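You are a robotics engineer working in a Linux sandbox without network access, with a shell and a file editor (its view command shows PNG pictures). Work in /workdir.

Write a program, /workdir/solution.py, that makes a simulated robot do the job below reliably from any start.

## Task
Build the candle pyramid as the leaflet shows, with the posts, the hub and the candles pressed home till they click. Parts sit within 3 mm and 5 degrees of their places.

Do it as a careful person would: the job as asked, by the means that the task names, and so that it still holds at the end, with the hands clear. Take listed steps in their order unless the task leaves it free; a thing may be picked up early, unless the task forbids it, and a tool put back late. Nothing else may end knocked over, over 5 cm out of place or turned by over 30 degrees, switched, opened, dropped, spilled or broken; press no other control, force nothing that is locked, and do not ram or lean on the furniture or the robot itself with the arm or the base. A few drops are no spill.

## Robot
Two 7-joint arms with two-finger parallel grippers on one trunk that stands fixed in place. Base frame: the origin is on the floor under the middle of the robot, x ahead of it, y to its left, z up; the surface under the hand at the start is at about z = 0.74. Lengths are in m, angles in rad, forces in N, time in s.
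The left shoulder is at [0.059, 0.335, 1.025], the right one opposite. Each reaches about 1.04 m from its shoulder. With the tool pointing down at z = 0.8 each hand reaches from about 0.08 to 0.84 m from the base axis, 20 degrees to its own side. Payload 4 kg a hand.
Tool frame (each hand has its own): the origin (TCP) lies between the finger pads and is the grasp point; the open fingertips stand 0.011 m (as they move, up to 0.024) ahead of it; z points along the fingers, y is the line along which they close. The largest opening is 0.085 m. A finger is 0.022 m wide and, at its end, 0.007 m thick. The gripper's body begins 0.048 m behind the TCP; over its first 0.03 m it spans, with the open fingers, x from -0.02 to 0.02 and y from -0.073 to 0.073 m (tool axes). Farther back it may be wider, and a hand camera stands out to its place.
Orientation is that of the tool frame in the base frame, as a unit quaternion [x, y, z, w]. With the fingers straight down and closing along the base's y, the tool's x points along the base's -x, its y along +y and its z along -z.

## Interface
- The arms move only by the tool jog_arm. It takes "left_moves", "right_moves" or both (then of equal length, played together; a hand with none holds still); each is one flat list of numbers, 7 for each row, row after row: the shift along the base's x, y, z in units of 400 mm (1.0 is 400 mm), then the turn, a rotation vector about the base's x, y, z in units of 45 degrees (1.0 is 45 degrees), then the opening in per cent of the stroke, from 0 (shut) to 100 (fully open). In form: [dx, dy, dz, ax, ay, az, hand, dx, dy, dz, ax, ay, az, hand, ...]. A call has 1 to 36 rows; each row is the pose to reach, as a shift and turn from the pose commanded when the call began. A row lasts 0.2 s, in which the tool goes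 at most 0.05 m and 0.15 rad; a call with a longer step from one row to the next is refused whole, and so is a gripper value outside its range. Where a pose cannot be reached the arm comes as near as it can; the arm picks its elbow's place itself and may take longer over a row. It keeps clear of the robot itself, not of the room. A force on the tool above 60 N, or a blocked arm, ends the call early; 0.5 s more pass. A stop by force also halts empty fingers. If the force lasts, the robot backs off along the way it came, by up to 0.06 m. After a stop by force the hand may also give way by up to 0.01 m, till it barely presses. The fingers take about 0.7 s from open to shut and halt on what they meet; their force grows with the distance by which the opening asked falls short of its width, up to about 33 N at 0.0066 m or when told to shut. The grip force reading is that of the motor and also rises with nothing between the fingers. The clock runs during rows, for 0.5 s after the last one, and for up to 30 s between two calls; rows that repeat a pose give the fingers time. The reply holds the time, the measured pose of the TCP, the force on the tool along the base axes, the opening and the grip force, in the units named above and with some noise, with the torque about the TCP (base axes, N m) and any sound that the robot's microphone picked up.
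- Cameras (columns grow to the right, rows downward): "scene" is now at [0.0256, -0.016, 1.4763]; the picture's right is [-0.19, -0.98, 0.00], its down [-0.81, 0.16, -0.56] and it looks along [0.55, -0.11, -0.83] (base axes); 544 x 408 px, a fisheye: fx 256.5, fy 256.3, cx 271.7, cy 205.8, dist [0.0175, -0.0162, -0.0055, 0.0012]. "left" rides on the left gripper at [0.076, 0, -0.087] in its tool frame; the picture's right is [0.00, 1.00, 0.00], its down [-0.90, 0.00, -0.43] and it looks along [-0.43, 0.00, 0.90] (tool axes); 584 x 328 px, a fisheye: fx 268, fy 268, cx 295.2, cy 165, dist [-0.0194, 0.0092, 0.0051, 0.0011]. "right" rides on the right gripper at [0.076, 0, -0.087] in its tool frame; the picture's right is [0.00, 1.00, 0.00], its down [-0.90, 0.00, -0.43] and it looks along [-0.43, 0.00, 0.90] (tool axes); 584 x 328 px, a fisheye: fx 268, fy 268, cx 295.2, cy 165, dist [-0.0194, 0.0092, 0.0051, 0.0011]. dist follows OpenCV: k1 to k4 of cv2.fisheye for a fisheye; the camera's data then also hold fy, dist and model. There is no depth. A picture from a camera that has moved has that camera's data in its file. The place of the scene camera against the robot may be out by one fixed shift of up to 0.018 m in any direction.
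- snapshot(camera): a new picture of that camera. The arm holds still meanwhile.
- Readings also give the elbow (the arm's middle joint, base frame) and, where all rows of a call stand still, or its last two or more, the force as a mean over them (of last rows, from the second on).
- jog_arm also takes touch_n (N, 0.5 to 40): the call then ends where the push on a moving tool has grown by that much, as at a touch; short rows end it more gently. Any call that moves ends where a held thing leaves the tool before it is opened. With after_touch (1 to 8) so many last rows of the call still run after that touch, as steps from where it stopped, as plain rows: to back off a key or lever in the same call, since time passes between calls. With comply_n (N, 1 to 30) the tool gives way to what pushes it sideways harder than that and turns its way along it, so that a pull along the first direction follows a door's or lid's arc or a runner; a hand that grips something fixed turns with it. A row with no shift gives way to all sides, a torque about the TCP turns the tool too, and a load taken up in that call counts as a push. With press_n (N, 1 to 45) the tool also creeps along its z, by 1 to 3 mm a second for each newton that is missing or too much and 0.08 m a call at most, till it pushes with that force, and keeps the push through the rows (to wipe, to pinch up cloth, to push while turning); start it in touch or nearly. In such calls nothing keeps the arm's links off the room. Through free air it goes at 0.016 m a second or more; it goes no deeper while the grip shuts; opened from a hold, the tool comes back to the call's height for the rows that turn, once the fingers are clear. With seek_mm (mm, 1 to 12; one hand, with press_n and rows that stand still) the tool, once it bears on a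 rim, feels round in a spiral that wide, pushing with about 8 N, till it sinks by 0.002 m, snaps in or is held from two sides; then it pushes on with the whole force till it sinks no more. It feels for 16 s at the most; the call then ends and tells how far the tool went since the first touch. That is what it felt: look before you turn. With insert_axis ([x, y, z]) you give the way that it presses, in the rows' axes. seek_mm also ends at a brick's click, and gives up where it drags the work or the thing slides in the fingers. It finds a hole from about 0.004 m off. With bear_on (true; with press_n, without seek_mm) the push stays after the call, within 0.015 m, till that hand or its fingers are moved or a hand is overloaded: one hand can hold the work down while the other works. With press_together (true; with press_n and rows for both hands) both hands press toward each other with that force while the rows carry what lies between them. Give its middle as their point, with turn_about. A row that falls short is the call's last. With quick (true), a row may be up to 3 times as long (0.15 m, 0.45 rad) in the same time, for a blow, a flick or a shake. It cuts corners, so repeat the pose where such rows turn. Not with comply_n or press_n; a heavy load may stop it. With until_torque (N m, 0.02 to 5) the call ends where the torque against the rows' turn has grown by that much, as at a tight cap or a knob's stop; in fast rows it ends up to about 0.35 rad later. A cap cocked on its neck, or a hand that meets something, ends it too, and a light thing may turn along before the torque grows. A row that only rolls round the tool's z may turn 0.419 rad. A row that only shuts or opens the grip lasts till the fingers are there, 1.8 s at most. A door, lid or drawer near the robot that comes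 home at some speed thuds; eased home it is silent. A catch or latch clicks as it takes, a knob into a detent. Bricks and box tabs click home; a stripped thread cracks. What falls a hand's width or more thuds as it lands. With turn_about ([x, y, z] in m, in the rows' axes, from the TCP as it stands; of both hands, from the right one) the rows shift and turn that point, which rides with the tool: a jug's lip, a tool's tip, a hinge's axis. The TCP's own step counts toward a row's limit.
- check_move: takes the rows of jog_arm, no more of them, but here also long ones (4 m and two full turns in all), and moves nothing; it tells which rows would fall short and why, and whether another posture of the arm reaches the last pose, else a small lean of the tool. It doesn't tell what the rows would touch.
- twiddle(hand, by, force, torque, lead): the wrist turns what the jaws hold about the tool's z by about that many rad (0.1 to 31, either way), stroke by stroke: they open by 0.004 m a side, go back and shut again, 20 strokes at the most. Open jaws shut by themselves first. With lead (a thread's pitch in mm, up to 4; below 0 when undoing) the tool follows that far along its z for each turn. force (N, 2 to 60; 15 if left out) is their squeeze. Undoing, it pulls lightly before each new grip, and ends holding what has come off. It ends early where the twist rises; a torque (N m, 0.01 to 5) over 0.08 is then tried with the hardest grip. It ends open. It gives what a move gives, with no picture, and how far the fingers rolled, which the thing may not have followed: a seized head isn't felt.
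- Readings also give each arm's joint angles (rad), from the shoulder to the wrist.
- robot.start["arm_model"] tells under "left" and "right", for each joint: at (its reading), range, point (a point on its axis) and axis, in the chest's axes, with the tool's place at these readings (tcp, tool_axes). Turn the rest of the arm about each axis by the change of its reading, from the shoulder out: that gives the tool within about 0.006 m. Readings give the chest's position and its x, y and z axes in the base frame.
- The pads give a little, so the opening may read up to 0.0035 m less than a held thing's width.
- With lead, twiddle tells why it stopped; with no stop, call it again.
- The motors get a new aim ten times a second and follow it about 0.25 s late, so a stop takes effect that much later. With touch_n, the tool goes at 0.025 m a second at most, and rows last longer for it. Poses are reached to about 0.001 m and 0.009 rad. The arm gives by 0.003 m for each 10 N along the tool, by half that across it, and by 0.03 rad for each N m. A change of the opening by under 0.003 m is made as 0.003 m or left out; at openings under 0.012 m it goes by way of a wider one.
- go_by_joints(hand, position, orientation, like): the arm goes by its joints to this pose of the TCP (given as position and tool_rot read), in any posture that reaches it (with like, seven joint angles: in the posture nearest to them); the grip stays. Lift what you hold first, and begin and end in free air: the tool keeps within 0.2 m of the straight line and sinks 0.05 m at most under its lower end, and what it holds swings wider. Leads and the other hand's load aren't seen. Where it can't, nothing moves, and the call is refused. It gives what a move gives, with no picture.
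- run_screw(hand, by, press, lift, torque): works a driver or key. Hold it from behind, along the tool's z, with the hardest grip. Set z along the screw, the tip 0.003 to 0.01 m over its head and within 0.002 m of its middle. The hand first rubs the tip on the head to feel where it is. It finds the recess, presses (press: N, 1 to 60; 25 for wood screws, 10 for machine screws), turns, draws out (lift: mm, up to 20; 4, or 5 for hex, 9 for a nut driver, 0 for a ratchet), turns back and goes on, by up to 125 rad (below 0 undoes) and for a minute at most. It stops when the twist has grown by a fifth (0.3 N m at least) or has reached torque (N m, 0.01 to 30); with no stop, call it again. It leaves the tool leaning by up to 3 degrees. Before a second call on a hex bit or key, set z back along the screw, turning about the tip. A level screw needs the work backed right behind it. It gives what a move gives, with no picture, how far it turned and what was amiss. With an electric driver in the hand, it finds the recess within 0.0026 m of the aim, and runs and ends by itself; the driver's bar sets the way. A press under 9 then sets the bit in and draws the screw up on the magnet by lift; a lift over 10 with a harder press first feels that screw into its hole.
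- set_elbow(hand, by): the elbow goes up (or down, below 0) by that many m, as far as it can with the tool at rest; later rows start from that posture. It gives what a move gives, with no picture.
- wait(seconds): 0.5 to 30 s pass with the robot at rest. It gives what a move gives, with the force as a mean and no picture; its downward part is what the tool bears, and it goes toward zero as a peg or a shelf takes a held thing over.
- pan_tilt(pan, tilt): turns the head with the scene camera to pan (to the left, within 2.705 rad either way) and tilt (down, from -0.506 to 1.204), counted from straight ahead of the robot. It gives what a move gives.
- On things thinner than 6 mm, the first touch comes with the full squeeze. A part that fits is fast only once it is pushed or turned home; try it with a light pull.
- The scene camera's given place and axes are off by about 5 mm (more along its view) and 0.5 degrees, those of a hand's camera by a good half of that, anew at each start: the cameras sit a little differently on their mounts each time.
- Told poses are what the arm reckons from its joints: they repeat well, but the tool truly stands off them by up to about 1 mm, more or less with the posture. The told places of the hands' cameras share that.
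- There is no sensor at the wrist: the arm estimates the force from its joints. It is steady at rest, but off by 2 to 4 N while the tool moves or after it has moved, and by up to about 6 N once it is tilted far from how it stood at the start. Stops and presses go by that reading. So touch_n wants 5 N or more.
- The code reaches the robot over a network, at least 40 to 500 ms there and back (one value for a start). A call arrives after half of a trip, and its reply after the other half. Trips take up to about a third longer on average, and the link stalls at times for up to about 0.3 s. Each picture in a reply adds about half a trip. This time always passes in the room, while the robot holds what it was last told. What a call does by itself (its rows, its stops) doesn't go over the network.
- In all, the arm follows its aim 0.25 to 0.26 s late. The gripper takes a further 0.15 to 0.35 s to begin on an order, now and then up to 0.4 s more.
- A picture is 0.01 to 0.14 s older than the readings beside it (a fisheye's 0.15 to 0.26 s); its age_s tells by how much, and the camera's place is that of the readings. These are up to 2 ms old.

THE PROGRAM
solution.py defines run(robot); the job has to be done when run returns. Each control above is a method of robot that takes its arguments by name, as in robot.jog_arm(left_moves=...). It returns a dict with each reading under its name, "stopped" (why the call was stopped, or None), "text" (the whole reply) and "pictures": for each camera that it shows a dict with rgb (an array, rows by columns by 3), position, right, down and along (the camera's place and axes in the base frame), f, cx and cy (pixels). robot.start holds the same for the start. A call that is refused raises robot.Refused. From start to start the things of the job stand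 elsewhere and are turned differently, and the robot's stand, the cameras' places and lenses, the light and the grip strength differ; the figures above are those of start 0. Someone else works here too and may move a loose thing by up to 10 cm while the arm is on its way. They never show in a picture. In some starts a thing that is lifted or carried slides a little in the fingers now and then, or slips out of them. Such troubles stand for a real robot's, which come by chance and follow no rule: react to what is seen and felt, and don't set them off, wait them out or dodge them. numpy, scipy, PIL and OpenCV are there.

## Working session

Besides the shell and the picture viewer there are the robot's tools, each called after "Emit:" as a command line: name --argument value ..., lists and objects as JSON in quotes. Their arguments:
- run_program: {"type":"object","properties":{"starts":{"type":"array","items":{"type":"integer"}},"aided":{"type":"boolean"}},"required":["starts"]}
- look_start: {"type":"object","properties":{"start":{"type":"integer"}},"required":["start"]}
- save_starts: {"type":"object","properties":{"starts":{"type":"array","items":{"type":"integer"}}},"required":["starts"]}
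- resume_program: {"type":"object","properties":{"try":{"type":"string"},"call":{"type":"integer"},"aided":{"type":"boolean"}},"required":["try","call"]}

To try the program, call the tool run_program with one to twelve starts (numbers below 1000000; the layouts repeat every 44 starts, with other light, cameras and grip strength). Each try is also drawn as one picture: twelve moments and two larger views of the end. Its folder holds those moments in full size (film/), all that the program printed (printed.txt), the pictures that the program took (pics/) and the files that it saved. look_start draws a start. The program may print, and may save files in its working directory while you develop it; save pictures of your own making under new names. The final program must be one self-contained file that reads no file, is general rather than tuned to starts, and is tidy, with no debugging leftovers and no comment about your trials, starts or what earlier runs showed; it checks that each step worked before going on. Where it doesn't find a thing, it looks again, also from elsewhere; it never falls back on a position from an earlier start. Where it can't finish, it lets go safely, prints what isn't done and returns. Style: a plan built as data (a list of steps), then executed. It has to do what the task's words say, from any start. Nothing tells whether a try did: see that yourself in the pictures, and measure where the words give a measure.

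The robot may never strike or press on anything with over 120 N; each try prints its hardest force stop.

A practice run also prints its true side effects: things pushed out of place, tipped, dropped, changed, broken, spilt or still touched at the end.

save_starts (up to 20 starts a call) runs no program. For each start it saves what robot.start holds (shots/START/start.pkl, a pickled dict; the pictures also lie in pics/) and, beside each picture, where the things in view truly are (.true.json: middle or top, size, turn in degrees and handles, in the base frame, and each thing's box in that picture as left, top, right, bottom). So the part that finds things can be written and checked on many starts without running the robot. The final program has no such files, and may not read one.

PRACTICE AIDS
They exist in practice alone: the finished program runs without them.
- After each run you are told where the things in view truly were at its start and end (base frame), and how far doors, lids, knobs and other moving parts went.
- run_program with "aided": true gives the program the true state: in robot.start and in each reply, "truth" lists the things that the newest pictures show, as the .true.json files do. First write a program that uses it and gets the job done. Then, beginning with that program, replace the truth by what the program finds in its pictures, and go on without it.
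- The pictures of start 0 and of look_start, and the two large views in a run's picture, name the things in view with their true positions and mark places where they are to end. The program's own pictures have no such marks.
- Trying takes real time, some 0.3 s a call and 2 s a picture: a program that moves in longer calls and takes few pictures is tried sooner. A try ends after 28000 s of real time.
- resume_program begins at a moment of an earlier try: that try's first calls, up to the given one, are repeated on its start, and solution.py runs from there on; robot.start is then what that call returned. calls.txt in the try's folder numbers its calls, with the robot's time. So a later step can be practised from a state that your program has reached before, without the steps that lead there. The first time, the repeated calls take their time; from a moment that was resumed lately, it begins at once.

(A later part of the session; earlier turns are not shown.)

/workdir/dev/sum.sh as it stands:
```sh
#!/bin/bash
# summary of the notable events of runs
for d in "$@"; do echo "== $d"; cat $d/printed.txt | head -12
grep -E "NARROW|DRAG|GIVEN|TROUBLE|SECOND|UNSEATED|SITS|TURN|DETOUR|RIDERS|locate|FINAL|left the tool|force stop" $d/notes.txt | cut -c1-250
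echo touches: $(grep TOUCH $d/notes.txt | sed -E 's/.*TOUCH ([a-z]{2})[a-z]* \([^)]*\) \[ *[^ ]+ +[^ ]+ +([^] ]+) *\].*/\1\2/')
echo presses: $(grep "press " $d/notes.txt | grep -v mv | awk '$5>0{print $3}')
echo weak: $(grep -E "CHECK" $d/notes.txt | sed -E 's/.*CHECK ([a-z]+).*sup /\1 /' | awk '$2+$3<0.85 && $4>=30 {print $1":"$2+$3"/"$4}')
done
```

Emit:
run_program --starts '[16,57,44,45,47,48,49,55,62,63,61,65]' --aided true

```text
start 16: the program ran to its end; ended at 2063 s after 820 calls; force stops 0; side effects: none; picture: runs/029_start16/film.png
truly, at the start (base frame, m): pyramid base middle [0.51, 0.01, 0.759], turned -90.0 degrees; stage spindle middle [0.579, 0.254, 0.845], turned -81.0 degrees; snowman middle [0.663, -0.047, 0.771], turned -18.0 degrees; fir tree middle [0.454, 0.19, 0.77], turned 77.0 degrees; fir tree middle [0.309, 0.343, 0.77], turned -21.0 degrees; cross beam middle [0.331, 0.015, 0.746], turned 63.0 degrees; wooden vane middle [0.4, -0.181, 0.747], turned -100.0 degrees; wooden vane middle [0.277, -0.259, 0.751], turned 80.0 degrees; wooden vane middle [0.502, -0.431, 0.747], turned -21.0 degrees; wooden vane middle [0.613, -0.158, 0.747], turned -39.0 degrees; wooden vane middle [0.514, -0.237, 0.764], turned 3.0 degrees; wooden vane middle [0.517, -0.297, 0.764], turned 3.0 degrees; turned post middle [0.556, 0.407, 0.827], turned -81.0 degrees; turned post middle [0.564, 0.353, 0.827], turned -81.0 degrees; vane hub middle [0.346, 0.436, 0.758], turned -62.0 degrees; red candle middle [0.447, 0.414, 0.781], turned -88.0 degrees
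truly, at the end (base frame, m): pyramid base middle [0.51, 0.01, 0.759], turned -90.0 degrees; stage spindle middle [0.51, 0.009, 0.849], turned -105.0 degrees; snowman middle [0.518, -0.02, 0.805], turned 12.0 degrees; fir tree middle [0.481, 0.018, 0.804], turned -69.0 degrees; fir tree middle [0.532, 0.031, 0.804], turned 71.0 degrees; cross beam middle [0.511, 0.009, 0.905], turned 90.0 degrees; wooden vane middle [0.462, -0.043, 0.956], turned -133.0 degrees; wooden vane middle [0.557, 0.058, 0.957], turned 47.0 degrees; wooden vane middle [0.49, 0.074, 0.957], turned 107.0 degrees; wooden vane middle [0.577, -0.008, 0.957], turned -13.0 degrees; wooden vane middle [0.442, 0.024, 0.956], turned 167.0 degrees; wooden vane middle [0.529, -0.059, 0.956], turned -73.0 degrees; turned post middle [0.51, -0.058, 0.834], turned -150.0 degrees; turned post middle [0.51, 0.078, 0.834], turned -60.0 degrees; vane hub middle [0.51, 0.008, 0.956], turned 167.0 degrees; red candle middle [0.447, 0.056, 0.803], turned -4.0 degrees

start 57: the program ran to its end; ended at 1899 s after 708 calls; force stops 0; side effects: none; picture: runs/029_start57/film.png
truly, at the start (base frame, m): pyramid base middle [0.487, 0.02, 0.759], turned -86.0 degrees; stage spindle middle [0.673, 0.335, 0.841], turned 3.0 degrees; snowman middle [0.293, 0.253, 0.771], turned -131.0 degrees; fir tree middle [0.314, 0.351, 0.77], turned -117.0 degrees; fir tree middle [0.332, 0.197, 0.77], turned -124.0 degrees; cross beam middle [0.324, 0.062, 0.746], turned 95.0 degrees; wooden vane middle [0.365, -0.13, 0.764], turned 0.0 degrees; wooden vane middle [0.365, -0.19, 0.764], turned 0.0 degrees; wooden vane middle [0.366, -0.367, 0.747], turned 99.0 degrees; wooden vane middle [0.597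, -0.153, 0.747], turned 5.0 degrees; wooden vane middle [0.479, -0.351, 0.747], turned -147.0 degrees; wooden vane middle [0.591, -0.284, 0.747], turned -68.0 degrees; turned post middle [0.549, 0.439, 0.827], turned -96.0 degrees; turned post middle [0.543, 0.384, 0.827], turned -96.0 degrees; vane hub middle [0.415, 0.192, 0.758], turned -73.0 degrees; red candle middle [0.381, 0.445, 0.781], turned -72.0 degrees
truly, at the end (base frame, m): pyramid base middle [0.487, 0.02, 0.759], turned -86.0 degrees; stage spindle middle [0.488, 0.02, 0.849], turned 49.0 degrees; snowman middle [0.494, 0.05, 0.805], turned -7.0 degrees; fir tree middle [0.459, 0.01, 0.804], turned 110.0 degrees; fir tree middle [0.51, 0.0, 0.804], turned -59.0 degrees; cross beam middle [0.487, 0.02, 0.905], turned 94.0 degrees; wooden vane middle [0.529, 0.076, 0.956], turned 54.0 degrees; wooden vane middle [0.447, -0.035, 0.957], turned -126.0 degrees; wooden vane middle [0.419, 0.029, 0.957], turned 174.0 degrees; wooden vane middle [0.557, 0.013, 0.956], turned -6.0 degrees; wooden vane middle [0.516, -0.043, 0.957], turned -67.0 degrees; wooden vane middle [0.46, 0.084, 0.956], turned 114.0 degrees; turned post middle [0.492, -0.048, 0.834], turned -161.0 degrees; turned post middle [0.482, 0.087, 0.834], turned 154.0 degrees; vane hub middle [0.488, 0.021, 0.956], turned -6.0 degrees; red candle middle [0.428, -0.031, 0.803], turned 28.0 degrees

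start 44: the program ran to its end; ended at 2495 s after 895 calls; force stops 0; side effects: none; picture: runs/029_start44/film.png
truly, at the start (base frame, m): pyramid base middle [0.598, -0.113, 0.759], turned -82.0 degrees; stage spindle middle [0.772, 0.177, 0.841], turned -163.0 degrees; snowman middle [0.412, 0.009, 0.771], turned -18.0 degrees; fir tree middle [0.424, 0.243, 0.77], turned 26.0 degrees; fir tree middle [0.382, 0.122, 0.77], turned -101.0 degrees; cross beam middle [0.351, -0.116, 0.746], turned 88.0 degrees; wooden vane middle [0.411, -0.267, 0.759], turned 114.0 degrees; wooden vane middle [0.391, -0.516, 0.747], turned -86.0 degrees; wooden vane middle [0.423, -0.4, 0.764], turned 0.0 degrees; wooden vane middle [0.48, -0.531, 0.747], turned -70.0 degrees; wooden vane middle [0.618, -0.307, 0.747], turned -131.0 degrees; wooden vane middle [0.683, -0.462, 0.747], turned -140.0 degrees; turned post middle [0.61, 0.27, 0.827], turned -90.0 degrees; turned post middle [0.61, 0.215, 0.827], turned -90.0 degrees; vane hub middle [0.513, 0.103, 0.758], turned 173.0 degrees; red candle middle [0.498, 0.35, 0.781], turned -94.0 degrees
truly, at the end (base frame, m): pyramid base middle [0.598, -0.113, 0.759], turned -82.0 degrees; stage spindle middle [0.599, -0.112, 0.849], turned -51.0 degrees; snowman middle [0.594, -0.082, 0.805], turned 115.0 degrees; fir tree middle [0.575, -0.132, 0.804], turned 37.0 degrees; fir tree middle [0.627, -0.123, 0.804], turned -92.0 degrees; cross beam middle [0.598, -0.113, 0.905], turned -82.0 degrees; wooden vane middle [0.587, -0.043, 0.956], turned 99.0 degrees; wooden vane middle [0.545, -0.155, 0.957], turned -141.0 degrees; wooden vane middle [0.663, -0.136, 0.957], turned -21.0 degrees; wooden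 vane middle [0.61, -0.18, 0.957], turned -81.0 degrees; wooden vane middle [0.534, -0.087, 0.956], turned 159.0 degrees; wooden vane middle [0.652, -0.068, 0.956], turned 39.0 degrees; turned post middle [0.589, -0.046, 0.834], turned -53.0 degrees; turned post middle [0.608, -0.18, 0.834], turned 8.0 degrees; vane hub middle [0.599, -0.112, 0.956], turned -141.0 degrees; red candle middle [0.529, -0.076, 0.803], turned 58.0 degrees
Mishap: the fingers missed the vane

start 45: the program ran to its end; ended at 1960 s after 750 calls; force stops 0; side effects: none; picture: runs/029_start45/film.png
truly, at the start (base frame, m): pyramid base middle [0.565, 0.023, 0.759], turned 85.0 degrees; stage spindle middle [0.752, 0.274, 0.841], turned 83.0 degrees; snowman middle [0.403, 0.352, 0.771], turned -52.0 degrees; fir tree middle [0.65, 0.493, 0.77], turned -100.0 degrees; fir tree middle [0.424, 0.175, 0.77], turned -20.0 degrees; cross beam middle [0.373, 0.021, 0.746], turned -78.0 degrees; wooden vane middle [0.424, -0.121, 0.764], turned 0.0 degrees; wooden vane middle [0.414, -0.252, 0.76], turned 43.0 degrees; wooden vane middle [0.473, -0.347, 0.747], turned -172.0 degrees; wooden vane middle [0.628, -0.127, 0.747], turned -17.0 degrees; wooden vane middle [0.571, -0.19, 0.764], turned 0.0 degrees; wooden vane middle [0.662, -0.237, 0.747], turned 67.0 degrees; turned post middle [0.578, 0.378, 0.827], turned -83.0 degrees; turned post middle [0.585, 0.324, 0.827], turned -83.0 degrees; vane hub middle [0.459, 0.251, 0.758], turned -97.0 degrees; red candle middle [0.494, 0.502, 0.781], turned -91.0 degrees
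truly, at the end (base frame, m): pyramid base middle [0.566, 0.023, 0.759], turned 85.0 degrees; stage spindle middle [0.565, 0.023, 0.849], turned -44.0 degrees; snowman middle [0.544, 0.001, 0.805], turned -64.0 degrees; fir tree middle [0.595, 0.015, 0.804], turned 110.0 degrees; fir tree middle [0.557, 0.052, 0.804], turned -153.0 degrees; cross beam middle [0.565, 0.024, 0.905], turned -95.0 degrees; wooden vane middle [0.624, -0.011, 0.957], turned -29.0 degrees; wooden vane middle [0.623, 0.059, 0.957], turned 31.0 degrees; wooden vane middle [0.562, 0.092, 0.956], turned 91.0 degrees; wooden vane middle [0.565, -0.046, 0.957], turned -89.0 degrees; wooden vane middle [0.503, 0.057, 0.956], turned 151.0 degrees; wooden vane middle [0.504, -0.013, 0.956], turned -149.0 degrees; turned post middle [0.56, -0.045, 0.834], turned -140.0 degrees; turned post middle [0.572, 0.091, 0.834], turned -64.0 degrees; vane hub middle [0.564, 0.023, 0.956], turned -29.0 degrees; red candle middle [0.499, -0.017, 0.803], turned 15.0 degrees

start 47: the program ran to its end; ended at 2173 s after 866 calls; force stops 0; side effects: none; picture: runs/029_start47/film.png
truly, at the start (base frame, m): pyramid base middle [0.597, -0.1, 0.759], turned -96.0 degrees; stage spindle middle [0.621, 0.127, 0.845], turned -105.0 degrees; snowman middle [0.542, 0.214, 0.771], turned -2.0 degrees; fir tree middle [0.379, 0.277, 0.77], turned 77.0 degrees; fir tree middle [0.536, 0.391, 0.77], turned 60.0 degrees; cross beam middle [0.369, -0.036, 0.746], turned -90.0 degrees; wooden vane middle [0.414, -0.221, 0.752], turned 169.0 degrees; wooden vane middle [0.398, -0.492, 0.747], turned -97.0 degrees; wooden vane middle [0.409, -0.387, 0.764], turned -17.0 degrees; wooden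 vane middle [0.626, -0.272, 0.747], turned 162.0 degrees; wooden vane middle [0.533, -0.5, 0.747], turned -174.0 degrees; wooden vane middle [0.676, -0.405, 0.747], turned 177.0 degrees; turned post middle [0.661, 0.277, 0.827], turned -105.0 degrees; turned post middle [0.647, 0.224, 0.827], turned -105.0 degrees; vane hub middle [0.449, 0.078, 0.758], turned 29.0 degrees; red candle middle [0.49, 0.301, 0.781], turned -90.0 degrees
truly, at the end (base frame, m): pyramid base middle [0.596, -0.099, 0.759], turned -95.0 degrees; stage spindle middle [0.596, -0.099, 0.849], turned -93.0 degrees; snowman middle [0.613, -0.073, 0.805], turned 127.0 degrees; fir tree middle [0.566, -0.098, 0.804], turned -47.0 degrees; fir tree middle [0.61, -0.126, 0.804], turned -78.0 degrees; cross beam middle [0.596, -0.099, 0.905], turned 85.0 degrees; wooden vane middle [0.665, -0.091, 0.956], turned 6.0 degrees; wooden vane middle [0.527, -0.106, 0.957], turned -174.0 degrees; wooden vane middle [0.624, -0.035, 0.956], turned 66.0 degrees; wooden vane middle [0.556, -0.042, 0.956], turned 126.0 degrees; wooden vane middle [0.568, -0.162, 0.957], turned -114.0 degrees; wooden vane middle [0.637, -0.154, 0.957], turned -54.0 degrees; turned post middle [0.59, -0.167, 0.834], turned 175.0 degrees; turned post middle [0.603, -0.032, 0.834], turned 100.0 degrees; vane hub middle [0.596, -0.098, 0.956], turned 6.0 degrees; red candle middle [0.529, -0.139, 0.803], turned 17.0 degrees
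Mishap: the beam is not where it was

start 48: the program ran to its end; ended at 1791 s after 725 calls; force stops 0; side effects: none; picture: runs/029_start48/film.png
truly, at the start (base frame, m): pyramid base middle [0.533, 0.008, 0.759], turned -97.0 degrees; stage spindle middle [0.765, 0.242, 0.841], turned 36.0 degrees; snowman middle [0.404, 0.334, 0.771], turned -74.0 degrees; fir tree middle [0.565, 0.472, 0.77], turned -80.0 degrees; fir tree middle [0.34, 0.151, 0.77], turned -45.0 degrees; cross beam middle [0.369, 0.016, 0.746], turned -81.0 degrees; wooden vane middle [0.401, -0.165, 0.764], turned -3.0 degrees; wooden vane middle [0.398, -0.225, 0.764], turned -3.0 degrees; wooden vane middle [0.395, -0.285, 0.764], turned -3.0 degrees; wooden vane middle [0.658, -0.233, 0.747], turned -128.0 degrees; wooden vane middle [0.514, -0.388, 0.747], turned -144.0 degrees; wooden vane middle [0.541, -0.171, 0.753], turned 89.0 degrees; turned post middle [0.602, 0.396, 0.827], turned -91.0 degrees; turned post middle [0.601, 0.341, 0.827], turned -91.0 degrees; vane hub middle [0.466, 0.184, 0.758], turned -99.0 degrees; red candle middle [0.46, 0.425, 0.781], turned -88.0 degrees
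truly, at the end (base frame, m): pyramid base middle [0.534, 0.008, 0.759], turned -97.0 degrees; stage spindle middle [0.533, 0.008, 0.849], turned 173.0 degrees; fir tree middle [0.505, -0.004, 0.804], turned 1.0 degrees; fir tree middle [0.558, -0.01, 0.804], turned 9.0 degrees; cross beam middle [0.533, 0.008, 0.905], turned -97.0 degrees; wooden vane middle [0.504, 0.073, 0.956], turned 114.0 degrees; wooden vane middle [0.573, 0.065, 0.957], turned 54.0 degrees; wooden vane middle [0.491, -0.047, 0.956], turned -126.0 degrees; wooden vane middle [0.56, -0.054, 0.957], turned -66.0 degrees; wooden vane middle [0.463, 0.016, 0.956], turned 174.0 degrees; wooden vane middle [0.601, 0.001, 0.957], turned -6.0 degrees; turned post middle [0.542, 0.075, 0.834], turned 127.0 degrees; turned post middle [0.525, -0.06, 0.834], turned -143.0 degrees; vane hub middle [0.532, 0.009, 0.956], turned 174.0 degrees; red candle middle [0.59, -0.046, 0.803], turned -132.0 degrees; red candle middle [0.477, 0.061, 0.803], turned -176.0 degrees

start 49: the program ran to its end; ended at 2597 s after 925 calls; force stops 0; side effects: none; picture: runs/029_start49/film.png
truly, at the start (base frame, m): pyramid base middle [0.628, -0.135, 0.759], turned -96.0 degrees; stage spindle middle [0.765, 0.163, 0.841], turned 18.0 degrees; snowman middle [0.448, -0.241, 0.771], turned -110.0 degrees; fir tree middle [0.448, 0.191, 0.77], turned 64.0 degrees; fir tree middle [0.448, 0.036, 0.77], turned -138.0 degrees; cross beam middle [0.435, -0.096, 0.746], turned -114.0 degrees; wooden vane middle [0.483, -0.538, 0.747], turned -13.0 degrees; wooden vane middle [0.489, -0.375, 0.764], turned 0.0 degrees; wooden vane middle [0.613, -0.558, 0.747], turned -21.0 degrees; wooden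 vane middle [0.618, -0.308, 0.751], turned -40.0 degrees; wooden vane middle [0.739, -0.316, 0.747], turned -113.0 degrees; wooden vane middle [0.709, -0.458, 0.747], turned -121.0 degrees; turned post middle [0.656, 0.219, 0.827], turned -92.0 degrees; turned post middle [0.654, 0.164, 0.827], turned -92.0 degrees; vane hub middle [0.527, 0.053, 0.758], turned -83.0 degrees; red candle middle [0.536, 0.285, 0.781], turned -84.0 degrees
truly, at the end (base frame, m): pyramid base middle [0.628, -0.137, 0.759], turned -97.0 degrees; stage spindle middle [0.628, -0.136, 0.849], turned 110.0 degrees; snowman middle [0.604, -0.116, 0.805], turned 59.0 degrees; fir tree middle [0.623, -0.168, 0.804], turned 132.0 degrees; fir tree middle [0.658, -0.125, 0.804], turned 124.0 degrees; cross beam middle [0.628, -0.137, 0.905], turned 83.0 degrees; wooden vane middle [0.652, -0.201, 0.957], turned -70.0 degrees; wooden vane middle [0.56, -0.125, 0.956], turned 170.0 degrees; wooden vane middle [0.696, -0.148, 0.957], turned -10.0 degrees; wooden vane middle [0.672, -0.083, 0.957], turned 50.0 degrees; wooden vane middle [0.604, -0.071, 0.956], turned 110.0 degrees; wooden vane middle [0.584, -0.19, 0.956], turned -130.0 degrees; turned post middle [0.637, -0.069, 0.834], turned -82.0 degrees; turned post middle [0.62, -0.204, 0.834], turned -7.0 degrees; vane hub middle [0.628, -0.136, 0.956], turned -10.0 degrees; red candle middle [0.56, -0.175, 0.803], turned 49.0 degrees

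start 55: the program ran to its end; ended at 2537 s after 878 calls; force stops 0; side effects: none; picture: runs/029_start55/film.png
truly, at the start (base frame, m): pyramid base middle [0.645, 0.012, 0.759], turned -89.0 degrees; stage spindle middle [0.417, 0.31, 0.841], turned 86.0 degrees; snowman middle [0.625, 0.298, 0.771], turned 147.0 degrees; fir tree middle [0.432, 0.416, 0.77], turned -158.0 degrees; fir tree middle [0.438, 0.203, 0.77], turned 37.0 degrees; cross beam middle [0.461, -0.011, 0.746], turned -101.0 degrees; wooden vane middle [0.466, -0.167, 0.764], turned -3.0 degrees; wooden vane middle [0.499, -0.268, 0.747], turned -103.0 degrees; wooden vane middle [0.536, -0.452, 0.747], turned 21.0 degrees; wooden vane middle [0.662, -0.141, 0.751], turned -50.0 degrees; wooden vane middle [0.569, -0.367, 0.747], turned -23.0 degrees; wooden vane middle [0.803, -0.27, 0.747], turned -64.0 degrees; turned post middle [0.699, 0.397, 0.827], turned -87.0 degrees; turned post middle [0.702, 0.342, 0.827], turned -87.0 degrees; vane hub middle [0.572, 0.215, 0.758], turned -88.0 degrees; red candle middle [0.51, 0.434, 0.781], turned -87.0 degrees
truly, at the end (base frame, m): pyramid base middle [0.646, 0.012, 0.759], turned -88.0 degrees; stage spindle middle [0.645, 0.012, 0.849], turned -77.0 degrees; snowman middle [0.667, -0.011, 0.805], turned 178.0 degrees; fir tree middle [0.655, 0.042, 0.804], turned 156.0 degrees; fir tree middle [0.615, 0.004, 0.804], turned -85.0 degrees; cross beam middle [0.645, 0.012, 0.905], turned -88.0 degrees; wooden vane middle [0.576, 0.012, 0.956], turned 180.0 degrees; wooden vane middle [0.68, 0.071, 0.957], turned 60.0 degrees; wooden vane middle [0.61, -0.048, 0.956], turned -120.0 degrees; wooden vane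 middle [0.68, -0.049, 0.956], turned -60.0 degrees; wooden vane middle [0.715, 0.011, 0.956], turned 0.0 degrees; wooden vane middle [0.611, 0.072, 0.957], turned 120.0 degrees; turned post middle [0.648, -0.056, 0.834], turned 136.0 degrees; turned post middle [0.644, 0.08, 0.834], turned 121.0 degrees; vane hub middle [0.645, 0.011, 0.956], turned 60.0 degrees; red candle middle [0.71, -0.032, 0.803], turned -107.0 degrees

start 62: the program ran to its end; ended at 2307 s after 813 calls; force stops 0; side effects: none; picture: runs/029_start62/film.png
truly, at the start (base frame, m): pyramid base middle [0.654, -0.143, 0.759], turned -90.0 degrees; stage spindle middle [0.854, 0.146, 0.841], turned 163.0 degrees; snowman middle [0.466, 0.07, 0.771], turned -12.0 degrees; fir tree middle [0.644, 0.134, 0.77], turned -21.0 degrees; fir tree middle [0.49, 0.245, 0.77], turned 37.0 degrees; cross beam middle [0.508, -0.154, 0.746], turned 85.0 degrees; wooden vane middle [0.485, -0.283, 0.747], turned 166.0 degrees; wooden vane middle [0.515, -0.373, 0.758], turned 121.0 degrees; wooden vane middle [0.557, -0.551, 0.747], turned -28.0 degrees; wooden vane middle [0.755, -0.325, 0.747], turned -98.0 degrees; wooden vane middle [0.664, -0.382, 0.764], turned 5.0 degrees; wooden vane middle [0.67, -0.441, 0.764], turned 5.0 degrees; turned post middle [0.71, 0.22, 0.827], turned -90.0 degrees; turned post middle [0.71, 0.165, 0.827], turned -90.0 degrees; vane hub middle [0.58, 0.03, 0.758], turned -62.0 degrees; red candle middle [0.577, 0.26, 0.781], turned -99.0 degrees
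truly, at the end (base frame, m): pyramid base middle [0.653, -0.144, 0.759], turned -91.0 degrees; stage spindle middle [0.653, -0.144, 0.849], turned 149.0 degrees; snowman middle [0.669, -0.117, 0.805], turned -116.0 degrees; fir tree middle [0.668, -0.172, 0.804], turned 9.0 degrees; fir tree middle [0.621, -0.143, 0.804], turned 109.0 degrees; cross beam middle [0.653, -0.144, 0.905], turned -91.0 degrees; wooden vane middle [0.586, -0.16, 0.957], turned -166.0 degrees; wooden vane middle [0.672, -0.076, 0.956], turned 74.0 degrees; wooden vane middle [0.72, -0.126, 0.956], turned 14.0 degrees; wooden vane middle [0.701, -0.193, 0.957], turned -46.0 degrees; wooden vane middle [0.634, -0.21, 0.957], turned -106.0 degrees; wooden vane middle [0.605, -0.093, 0.956], turned 134.0 degrees; turned post middle [0.654, -0.076, 0.834], turned -89.0 degrees; turned post middle [0.652, -0.212, 0.834], turned -15.0 degrees; vane hub middle [0.653, -0.143, 0.956], turned -46.0 degrees; red candle middle [0.59, -0.097, 0.803], turned 59.0 degrees

start 63: the program ran to its end; ended at 1763 s after 685 calls; force stops 0; side effects: none; picture: runs/029_start63/film.png
truly, at the start (base frame, m): pyramid base middle [0.542, -0.146, 0.759], turned 164.0 degrees; stage spindle middle [0.329, 0.232, 0.841], turned 137.0 degrees; snowman middle [0.345, 0.073, 0.771], turned 115.0 degrees; fir tree middle [0.338, -0.03, 0.77], turned 125.0 degrees; fir tree middle [0.567, 0.336, 0.77], turned 35.0 degrees; cross beam middle [0.361, -0.146, 0.746], turned 110.0 degrees; wooden vane middle [0.276, -0.266, 0.747], turned 65.0 degrees; wooden vane middle [0.525, -0.563, 0.747], turned 34.0 degrees; wooden vane middle [0.331, -0.54, 0.752], turned 12.0 degrees;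 wooden vane middle [0.51, -0.328, 0.764], turned 13.0 degrees; wooden vane middle [0.523, -0.387, 0.764], turned 13.0 degrees; wooden vane middle [0.537, -0.445, 0.764], turned 13.0 degrees; turned post middle [0.542, 0.214, 0.827], turned -86.0 degrees; turned post middle [0.545, 0.159, 0.827], turned -86.0 degrees; vane hub middle [0.441, 0.035, 0.758], turned -90.0 degrees; red candle middle [0.442, 0.262, 0.781], turned -85.0 degrees
truly, at the end (base frame, m): pyramid base middle [0.542, -0.146, 0.759], turned 164.0 degrees; stage spindle middle [0.543, -0.145, 0.849], turned -152.0 degrees; snowman middle [0.574, -0.146, 0.805], turned -21.0 degrees; fir tree middle [0.529, -0.118, 0.804], turned -148.0 degrees; fir tree middle [0.527, -0.171, 0.804], turned -179.0 degrees; cross beam middle [0.543, -0.145, 0.905], turned -16.0 degrees; wooden vane middle [0.509, -0.203, 0.957], turned -121.0 degrees; wooden vane middle [0.511, -0.083, 0.956], turned 119.0 degrees; wooden vane middle [0.475, -0.143, 0.957], turned 179.0 degrees; wooden vane middle [0.614, -0.146, 0.956], turned -1.0 degrees; wooden vane middle [0.578, -0.205, 0.956], turned -61.0 degrees; wooden vane middle [0.581, -0.085, 0.956], turned 59.0 degrees; turned post middle [0.477, -0.127, 0.834], turned -60.0 degrees; turned post middle [0.608, -0.164, 0.834], turned 29.0 degrees; vane hub middle [0.545, -0.144, 0.956], turned -121.0 degrees; red candle middle [0.604, -0.098, 0.803], turned 29.0 degrees
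Mishap: the fingers missed the vane

start 61: the program ran to its end; ended at 2542 s after 917 calls; force stops 0; side effects: none; picture: runs/029_start61/film.png
truly, at the start (base frame, m): pyramid base middle [0.656, 0.022, 0.759], turned -91.0 degrees; stage spindle middle [0.784, 0.477, 0.841], turned -3.0 degrees; snowman middle [0.492, 0.306, 0.771], turned 102.0 degrees; fir tree middle [0.54, 0.254, 0.77], turned 79.0 degrees; fir tree middle [0.886, 0.176, 0.77], turned 65.0 degrees; cross beam middle [0.491, 0.029, 0.746], turned -84.0 degrees; wooden vane middle [0.444, -0.157, 0.753], turned -100.0 degrees; wooden vane middle [0.729, -0.35, 0.747], turned -48.0 degrees; wooden vane middle [0.507, -0.259, 0.764], turned -10.0 degrees; wooden vane middle [0.763, -0.14, 0.747], turned 160.0 degrees; wooden vane middle [0.611, -0.393, 0.747], turned 180.0 degrees; wooden vane middle [0.497, -0.344, 0.747], turned 11.0 degrees; turned post middle [0.685, 0.372, 0.827], turned -86.0 degrees; turned post middle [0.688, 0.317, 0.827], turned -86.0 degrees; vane hub middle [0.498, 0.418, 0.758], turned 49.0 degrees; red candle middle [0.6, 0.398, 0.781], turned -89.0 degrees
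truly, at the end (base frame, m): pyramid base middle [0.656, 0.021, 0.759], turned -92.0 degrees; stage spindle middle [0.656, 0.021, 0.849], turned 106.0 degrees; snowman middle [0.634, 0.043, 0.805], turned -61.0 degrees; fir tree middle [0.648, -0.009, 0.804], turned 50.0 degrees; fir tree middle [0.687, 0.03, 0.804], turned -100.0 degrees; cross beam middle [0.657, 0.02, 0.905], turned -92.0 degrees; wooden vane middle [0.587, 0.024, 0.957], turned 178.0 degrees; wooden vane middle [0.624, 0.083, 0.956], turned 118.0 degrees; wooden vane middle [0.619, -0.037, 0.956], turned -122.0 degrees; wooden vane middle [0.725, 0.019, 0.956], turned -2.0 degrees; wooden vane middle [0.688, -0.04, 0.956], turned -62.0 degrees; wooden vane middle [0.693, 0.08, 0.956], turned 58.0 degrees; turned post middle [0.654, -0.047, 0.834], turned 2.0 degrees; turned post middle [0.659, 0.089, 0.834], turned 131.0 degrees; vane hub middle [0.656, 0.021, 0.956], turned -62.0 degrees; red candle middle [0.595, 0.069, 0.803], turned 9.0 degrees

start 65: the program ran to its end; ended at 2691 s after 974 calls; force stops 0; side effects: none; picture: runs/029_start65/film.png
truly, at the start (base frame, m): pyramid base middle [0.729, -0.138, 0.759], turned -85.0 degrees; stage spindle middle [0.801, 0.085, 0.845], turned -76.0 degrees; snowman middle [0.555, 0.298, 0.771], turned -51.0 degrees; fir tree middle [0.494, -0.232, 0.77], turned -138.0 degrees; fir tree middle [0.504, 0.211, 0.77], turned 133.0 degrees; cross beam middle [0.557, -0.191, 0.746], turned -99.0 degrees; wooden vane middle [0.552, -0.366, 0.764], turned 1.0 degrees; wooden vane middle [0.553, -0.426, 0.764], turned 1.0 degrees; wooden vane middle [0.674, -0.586, 0.747], turned 58.0 degrees; wooden vane middle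 [0.816, -0.334, 0.747], turned -60.0 degrees; wooden vane middle [0.696, -0.393, 0.764], turned -2.0 degrees; wooden vane middle [0.755, -0.454, 0.747], turned -15.0 degrees; turned post middle [0.763, 0.235, 0.827], turned -76.0 degrees; turned post middle [0.777, 0.182, 0.827], turned -76.0 degrees; vane hub middle [0.564, -0.014, 0.758], turned -90.0 degrees; red candle middle [0.663, 0.301, 0.781], turned -102.0 degrees
truly, at the end (base frame, m): pyramid base middle [0.733, -0.138, 0.759], turned -84.0 degrees; stage spindle middle [0.734, -0.137, 0.849], turned 51.0 degrees; snowman middle [0.739, -0.106, 0.805], turned -15.0 degrees; fir tree middle [0.758, -0.157, 0.804], turned -45.0 degrees; fir tree middle [0.704, -0.148, 0.804], turned 65.0 degrees; cross beam middle [0.733, -0.137, 0.905], turned -84.0 degrees; wooden vane middle [0.664, -0.131, 0.956], turned 175.0 degrees; wooden vane middle [0.704, -0.074, 0.956], turned 115.0 degrees; wooden vane middle [0.694, -0.194, 0.957], turned -125.0 degrees; wooden vane middle [0.803, -0.142, 0.957], turned -5.0 degrees; wooden vane middle [0.763, -0.199, 0.957], turned -65.0 degrees; wooden vane middle [0.773, -0.08, 0.956], turned 55.0 degrees; turned post middle [0.727, -0.07, 0.834], turned -83.0 degrees; turned post middle [0.74, -0.205, 0.834], turned -24.0 degrees; vane hub middle [0.734, -0.137, 0.956], turned -5.0 degrees; red candle middle [0.801, -0.177, 0.803], turned 77.0 degrees
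```

```bash
cd /workdir/dev; ./sum.sh ../runs/029_* | grep -v FINAL | cut -c1-200
```

```text
== ../runs/029_start16
[948|1096|109] SECOND candle [ 0.1  0.1 -0.7][ 0.  1. -0.] sup 0.72 0.42 69
[982|1136|111] SECOND candle [ 0.4 -0.1  2.1][ 0.3 -3.4 -0. ] sup 0.73 0.52 64
[1750|1970|201] DETOUR 11.97 left 11.80 [ 272.5 -300.1  747.2][ 80.9  -4.7 -71.2] [361.  139.  760.8][ 90.    9.5 -34. ]
[1777|2007|211] DETOUR 11.01 left 11.80 [ 272.8 -299.9  746.4][ 80.5  -5.5 -76.2] [361.  139.  760.8][ 90.    9.5 -34. ]
[1862|2074|219] DETOUR 8.15 left 11.80 [351.6 137.1 746.6][ 86.7  -5.5 -75.2] [381.4 145.  755. ][120.    9.5 -34. ]
[2052|2258|242] RIDERS spindle 3 [(2, 2), (3, 1)]
touches: sp1.8 tr-0.6 tr-0.2 sn-2.5 po2.4 po13.6 po2.6 be39.1 be39.3 be38.9 be38.9 be38.9 be38.5 be39.1 be39.2 be38.6 be39.4 be39.2 be39.1 be39.4 be38.9 be0.6 ca8.4 ca0.2 ca1.7 ca1.3 ca2.2 hu-0.2 va-0
presses: 12 22 17 17 17 17 22
weak:
== ../runs/029_start44
Mishap: the fingers missed the vane
[964|1093|120] SECOND candle [-0.3 -0.1  0.4][ 0.  -0.3  0. ] sup 0.78 0.49 75
[1170|1308|136] SECOND candle [0.6 1.6 1.1][ 1.7 -0.9 -0.1] sup 0.84 0.58 68
[1411|1584|165] RIDERS spindle 3 [(1, -2), (1, -4), (1, 1), (1, -119), (1, -122), (1, -124)]
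[1714|1925|211] TURN 1.11 vane right -60.00 of -60.00
[1876|2111|240] DETOUR 8.14 right 16.70 [ 426.7 -303.8  753.6][113.6  -5.9 -16.7] [455.8  20.3 753. ][150.   11.  -29.5]
[1900|2182|259] DETOUR 7.91 right 16.70 [ 426.8 -303.8  753. ][113.6  -6.1 -17.3] [425.1  78.8 753. ][ 30.   11.  -29.5]
[1941|2208|259] TROUBLE the fingers missed the vane
[2001|2266|274] DETOUR 11.17 left 11.80 [ 448.3 -300.   752.9][ 98.4  -0.2 166.9] [455.6  19.  752.8][150.   0. 167.]
[2042|2303|284] DETOUR 11.10 left 11.80 [ 449.7 -300.   753.4][ 98.5   0.1 166.5] [455.6  19.  752.8][150.   0. 167.]
[2103|2364|292] DETOUR 7.85 left 6.80 [456.6  18.8 752.9][149.3   0.1 166.4] [456.4  21.1 753.6][150.  -7. -88.]
[2160|2411|294] SECOND vane [-0.5 -0.5 -0.6][-4.8  4.2  1.5] sup 0.87 0.75 190
[2203|2560|385] TURN 1.42 vane right 120.00 of 120.00
[2373|2708|395] SECOND vane [-0.4 -0.1  0.4][ 0.3  0.6 -0.4] sup 0.81 0.22 41
[2416|2753|399] SECOND vane [-0.2 -0.1  0.6][-0.1  0.2 -0.2] sup 0.78 0.30 42
touches: sp0.2 tr-0.3 tr-1.2 sn-2.6 po12.6 po2.5 po2. be1. ca12.1 ca10.2 ca2.3 ca1.5 ca9.5 ca10.1 ca2.1 ca2.1 hu0.8 va1.2 va0.5 va0.6 va-0.1 va13.9 va0.6 va0.4
presses: 12 17 17 17 12 17 27
weak: tree:0.83/223
== ../runs/029_start45
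[1148|1345|154] RIDERS spindle 3 [(2, -1), (2, -4), (2, 1), (1, 116), (1, -118), (1, 118), (1, -121), (1, 121), (1, -123)]
[1431|1700|215] TURN 1.23 vane left -90.00 of -90.00
[1576|1853|236] DETOUR 6.02 right 16.70 [ 588.5 -115.6  752.8][-17.3  10.6 -30.1] [454.9 221.2 753. ][-150.    11.   -29.5]
[1658|1998|271] TURN 1.16 vane left -60.00 of -60.00
touches: sp0. tr-1.2 tr-0.4 sn-1.8 po3.1 po2.3 be39.2 be39.2 be0.2 ca0.9 ca1.5 ca2.6 ca1.8 hu-0.1 va0.1 va-1.1 va0.2 va-0.1 va-0.7 va12.8 va-0.6
presses: 22 22 17 17 17 17 12
weak:
== ../runs/029_start47
Mishap: the beam is not where it was
[451|619|90] TURN 0.61 spindle right 60.00 of 60.00
[788|942|115] TROUBLE the beam is not where it was
[1239|1429|170] SECOND candle [-3.1  6.1 -1.5][1.1 0.3 0.1] sup 0.67 0.46 79
[1270|1465|172] SECOND candle [-3.8  6.2  2.1][ 6.7  4.2 -0.1] sup 0.73 0.47 78
[1310|1508|173] SECOND candle [ -3.9   6.6 -17.2][8.  4.7 0. ] sup 0.78 0.67 88
[1344|1547|175] SECOND candle [-20.5   5.5   5.9][ 4.1 15.1 -0.1] sup 0.42 0.00 6
[1377|1589|177] SECOND candle [ 1.1 -0.5 -1.8][0.  0.4 0. ] sup 0.28 0.17 49
[1422|1638|178] SECOND candle [-0.9  2.  -2. ][-0.7 -0.9  0.1] sup 0.56 0.46 87
[1463|1678|180] UNSEATED candle
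[1486|1712|189] DETOUR 16.10 left 13.80 [742.   27.8 747.2][-173.8   81.9  -87.2] [420.  -77.  746.9][  0.  75. -90.]
[1583|1810|204] SECOND candle [-0.1  0.3 -0. ][-0.2  0.3  0.1] sup 0.81 0.54 73
[1704|1944|215] RIDERS spindle 3 [(2, 6), (1, 3), (2, 9), (1, 11), (1, -110), (1, -112), (1, -114), (1, -116)]
touches: sp-0.2 tr-0.3 tr-0.7 sn-0.8 po2.1 po0.9 be0.6 ca9.5 ca2. ca0.9 ca2.2 ca11.3 ca14.7 ca-7.4 ca1.4 hu0. va0.9 va0.3 va0.3 va-0.9 va-0.4 va11.6 va0.4
presses: 12 22 17 17 17 17 17
weak: candle:0.39/134 candle:0.29/134
== ../runs/029_start48
[93|102|11] locate rack 3 [(0.97, 0), (0.95, 0), (0.82, 0)]
[1464|1677|209] TURN 1.11 vane right -60.00 of -60.00
[1584|1803|222] DETOUR 4.37 right 11.80 [ 540.2 -212.1  753. ][88.8  3.3  9.1] [420.9 159.2 753. ][ 90.   11.  -29.5]
touches: sp0.2 tr-0.3 tr-0.2 sn-1.2 po2. po2.7 be0.4 ca1.3 ca1.8 ca2.5 ca2.1 hu-0.1 va0.9 va0.2 va-0.1 va-0.3 va1.7 va0.1
presses: 17 22 17 17 17 17 17
weak:
== ../runs/029_start49
[530|634|70] SECOND tree [ 0.3 -0.  -0.4][0.1 1.2 0.1] sup 0.61 0.21 106
[568|720|96] TURN 0.63 spindle right 60.00 of 60.00
[1276|1494|183] TURN 1.18 beam right 90.00 of 90.00
[1428|1644|191] TURN 0.97 beam right -90.42 of -90.42
[1812|2062|236] DETOUR 5.75 right 16.70 [ 729.7 -422.5  753.4][-120.2   10.7  -30.5] [500.8  20.9 753. ][180.   11.  -29.5]
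[1840|2098|247] DETOUR 5.75 right 16.70 [ 729.5 -422.5  752.7][-120.6   10.3  -30.1] [500.8  20.9 753. ][180.   11.  -29.5]
[2015|2280|277] DETOUR 6.90 right 16.70 [ 754.6 -278.5  752.6][-113.1   10.5  -30.1] [500.8  20.9 753. ][180.   11.  -29.5]
[2110|2393|305] TURN 1.17 vane right 60.00 of 60.00
[2244|2514|312] DETOUR 14.93 right 2.00 [ 585.7 -283.8  746.4][-39.9  -5.8 -76.2] [494.7  42.  746.3][-150.    -5.6  -77. ]
[2303|2577|315] SECOND vane [ 0.4 -0.3  0.1][ 0.3 -0.  -0.2] sup 0.66 0.46 37
[2346|2621|322] DETOUR 5.31 left 11.80 [495.9  41.1 746.4][-150.5   -5.6  -76.2] [424.   39.6 753.1][-30.    9.5 -34. ]
touches: sp0.1 tr0.3 tr5.1 tr4.9 tr-0.7 sn-3.6 po13.6 po1.4 po1.7 be0.6 ca2.9 ca1.5 ca1.9 ca1.6 hu0.5 va-1.2 va-0.4 va-0.9 va2. va3. va-1.8
presses: 17 22 22 22 17 22 22
weak:
== ../runs/029_start55
[229|344|45] DETOUR 15.34 right 11.80 [ 635.5 -108.   753.3][-50.4   0.2 167. ] [419.6 -21.3 752.8][ 90.   0. 167.]
[1216|1478|208] TURN 1.86 beam right -120.00 of -120.00
[1415|1667|216] TURN 2.11 beam right 120.67 of 120.67
[1980|2298|297] DETOUR 6.13 right 16.70 [ 783.8 -232.6  752.4][-63.1  10.6 -30.2] [425.1 138.8 753. ][ 30.   11.  -29.5]
[2010|2338|309] DETOUR 6.12 right 16.70 [ 784.5 -233.2  752.9][-63.6  10.8 -29.9] [425.1 138.8 753. ][ 30.   11.  -29.5]
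[2146|2466|321] DETOUR 10.52 right 6.80 [418.6 -22.  753.1][ 90.4   0.1 166.6] [474.6   2.  753.6][-150.   -7.  -88.]
[2175|2498|329] DETOUR 10.47 right 6.80 [418.2 -21.3 752.9][ 90.4   0.  166.8] [474.6   2.  753.6][-150.   -7.  -88.]
[2251|2567|337] DETOUR 7.48 left 11.80 [473.7   2.9 746.5][-150.4   -5.6  -75.7] [404.   -0.4 754. ][-30.    9.5 -34. ]
[2284|2596|345] DETOUR 7.88 left 11.80 [474.3   2.1 746.6][-150.7   -5.6  -75.9] [404.   -0.4 754. ][-30.    9.5 -34. ]
touches: sp0.2 tr-1.1 tr-0.6 sn-3.6 po1.9 po1.6 be0.1 ca9.6 ca1.7 ca9.1 ca1.9 ca2.3 ca0.3 hu0.4 va-0.6 va-0.7 va10.6 va-2.6 va-2.8 va0.4 va14.3 va-0.1
presses: 22 12 17 17 17 17 22
weak:
== ../runs/029_start57
[808|967|115] SECOND candle [-0.   0.  -0.1][-0.1 -0.1 -0. ] sup 0.68 0.43 77
[1510|1728|229] SECOND vane [ 0.3  0.1 -0.4][ 0.3 -0.1  0.8] sup 0.85 0.53 43
[1547|1771|231] SECOND vane [-0.1 -0.   0.2][ 0.8  0.2 -0.1] sup 0.77 0.50 35
[1721|2010|295] TURN 1.03 vane left 90.00 of 90.00
touches: sp0.9 tr0. tr0.7 sn-1.7 po2.7 po2.7 be0.6 ca1.6 ca1.3 ca2.2 ca3.1 hu0.3 va-0.6 va0.1 va-0.1 va0.4 va0.1 va-1.1
presses: 22 17 17 17 12 17 12
weak:
== ../runs/029_start61
[308|390|48] SECOND spindle [  0.4   0.9 -19. ][ 0.3 -0.  -0.3] sup 0.80 0.37 422
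[589|838|175] TURN 2.68 spindle left 60.00 of 60.00
[1242|1562|278] TURN 2.35 beam right -120.00 of -120.00
[1434|1751|288] SECOND candle [0.  0.  0.2][ 0.2 -0.2  0. ] sup 0.75 0.49 64
[1478|1802|289] TURN 2.44 beam right 120.78 of 120.78
[1637|1968|298] RIDERS spindle 3 [(2, 3), (2, 0), (3, 4)]
[1928|2400|412] TURN 3.31 vane left -90.00 of -90.00
[2082|2656|521] DETOUR 4.65 left 11.80 [ 452.2 -116.1  753.5][-100.5    3.9   10.4] [485.1 178.8 753. ][ 30.   11.  -29.5]
[2112|2685|530] DETOUR 4.82 left 11.80 [ 451.6 -116.5  753.3][-100.3    4.     9.2] [485.1 178.8 753. ][ 30.   11.  -29.5]
[2176|2751|545] TURN 2.89 vane left 90.00 of 90.00
[2294|2872|553] DETOUR 7.53 right 11.80 [ 701.3 -320.3  753.4][-47.2  11.  -30.4] [485.1 178.8 753. ][ 30.   11.  -29.5]
[2326|2904|564] DETOUR 7.64 right 11.80 [ 701.1 -320.7  753.1][-47.3  10.8 -30.8] [485.1 178.8 753. ][ 30.   11.  -29.5]
[2395|2974|580] TURN 2.01 vane left 60.00 of 60.00
[2530|3094|589] RIDERS spindle 3 [(2, 2), (2, 0), (2, 4), (1, -4), (1, 6), (1, -114), (1, -117), (1, -119), (1, -122), (1, -124)]
touches: sp13.9 sp0.2 tr-1. tr-1.9 sn-2.1 po1.2 po11.8 po1.8 be38.6 be38.3 be-0.1 ca1.7 ca0.7 ca3.8 ca10. ca9.1 ca1.8 hu-0.1 va0.6 va0. va-2.2 va0.3 va12.1 va0.6 va1.
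presses: 12 17 17 17 17 22 22
weak: tree:0.81/150
== ../runs/029_start62
[1080|1182|124] SECOND candle [-0.5  0.2  0.8][-0.4 -0.6  0. ] sup 0.70 0.46 67
[1203|1345|164] TURN 1.95 beam right 90.00 of 90.00
[1373|1512|173] TURN 1.70 beam right -89.71 of -89.71
[1518|1659|184] RIDERS spindle 3 [(2, 0), (2, -3), (2, 3), (1, -118), (1, -120), (1, -122)]
[1916|2133|271] DETOUR 6.07 right 16.70 [ 759.2 -284.5  752.8][-97.8  10.6 -29.9] [535.8   0.3 753. ][150.   11.  -29.5]
[1992|2233|286] SECOND vane [-1.1 -1.3 -0. ][-6.  -7.8  5.1] sup 0.31 0.23 132
[2038|2282|294] DETOUR 8.69 left 11.80 [536.6   0.8 746.4][142.5  -5.7 -76.1] [464.   39.6 755. ][-30.    9.5 -34. ]
touches: sp-0.4 tr-0.6 tr-2.1 sn-3.2 po1.8 po1.5 be-0.3 ca1.2 ca1.7 ca4.1 ca1. hu0.2 va-1. va-0.7 va0.2 va-0.1 va0.7 va-1.
presses: 22 27 17 17 17 22 17
weak:
== ../runs/029_start63
Mishap: the fingers missed the vane
[1524|1695|195] TROUBLE the fingers missed the vane
touches: sp-0.1 tr-0.8 tr-1.7 sn-3. po2.3 po1.7 be0.6 ca2. ca2.2 ca1.7 ca0.8 hu-0.4 va-1. va-0.5 va-0.7 va0.1 va-0.1 va-0.4
presses: 17 12 17 17 17 17 22
weak: tree:0.8/210
== ../runs/029_start65
[88|89|11] locate spindle 1 [(0.85, 0)]
[336|385|43] SECOND spindle [ 0.1 -0.  -0.1][-0.   0.   0.3] sup 0.63 0.38 331
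[547|607|70] TURN 8.25 spindle right 120.00 of 120.00
[1223|1293|146] TURN 5.16 beam left 30.00 of 90.00
[1314|1365|152] RIDERS spindle 3 [(2, -3), (2, -5), (2, -1), (1, 5), (1, -121), (1, -123), (1, -125)]
[1314|1397|174] TURN 3.72 beam left 60.00 of 60.00
[1616|1662|187] SECOND candle [ 0.8 -0.7 -0.3][ 0.5 -0.  -0.1] sup 0.67 0.44 77
[1639|1688|188] SECOND candle [ 0.8 -1.1  0.1][-2.7 -1.8  0. ] sup 0.62 0.48 67
[1671|1723|188] TURN 3.15 beam left -56.37 of -84.56
[1732|1782|191] TURN 6.36 beam left -32.94 of -32.94
[1903|1945|204] RIDERS spindle 3 [(2, -4), (2, -6), (2, -2), (1, -9), (1, -123), (1, -125), (1, -127), (1, -130)]
[1983|2032|218] TURN 2.00 vane right 30.00 of 30.00
[2099|2139|231] TURN 2.15 vane right -60.00 of -60.00
[2226|2268|245] TURN 2.15 vane right -60.00 of -60.00
[2439|2485|277] DETOUR 6.97 right 16.70 [ 794.9 -299.3  752.7][-60.4  10.8 -29.8] [519.2  19.1 753. ][ -0.   11.  -29.5]
[2507|2561|291] TURN 2.11 vane right 60.00 of 60.00
touches: sp13.7 sp16.9 sp1.1 tr-0.1 tr-1.1 sn-0.3 po2.6 po1.5 be38.8 be38.9 be0.3 ca9.4 ca1.2 ca8.7 ca1.6 ca-0.4 ca1.8 hu-0.3 va0.5 va0.4 va-0. va-0.2 va1.3 va-0.9
presses: 22 17 17 17 17 17 12
weak:
```

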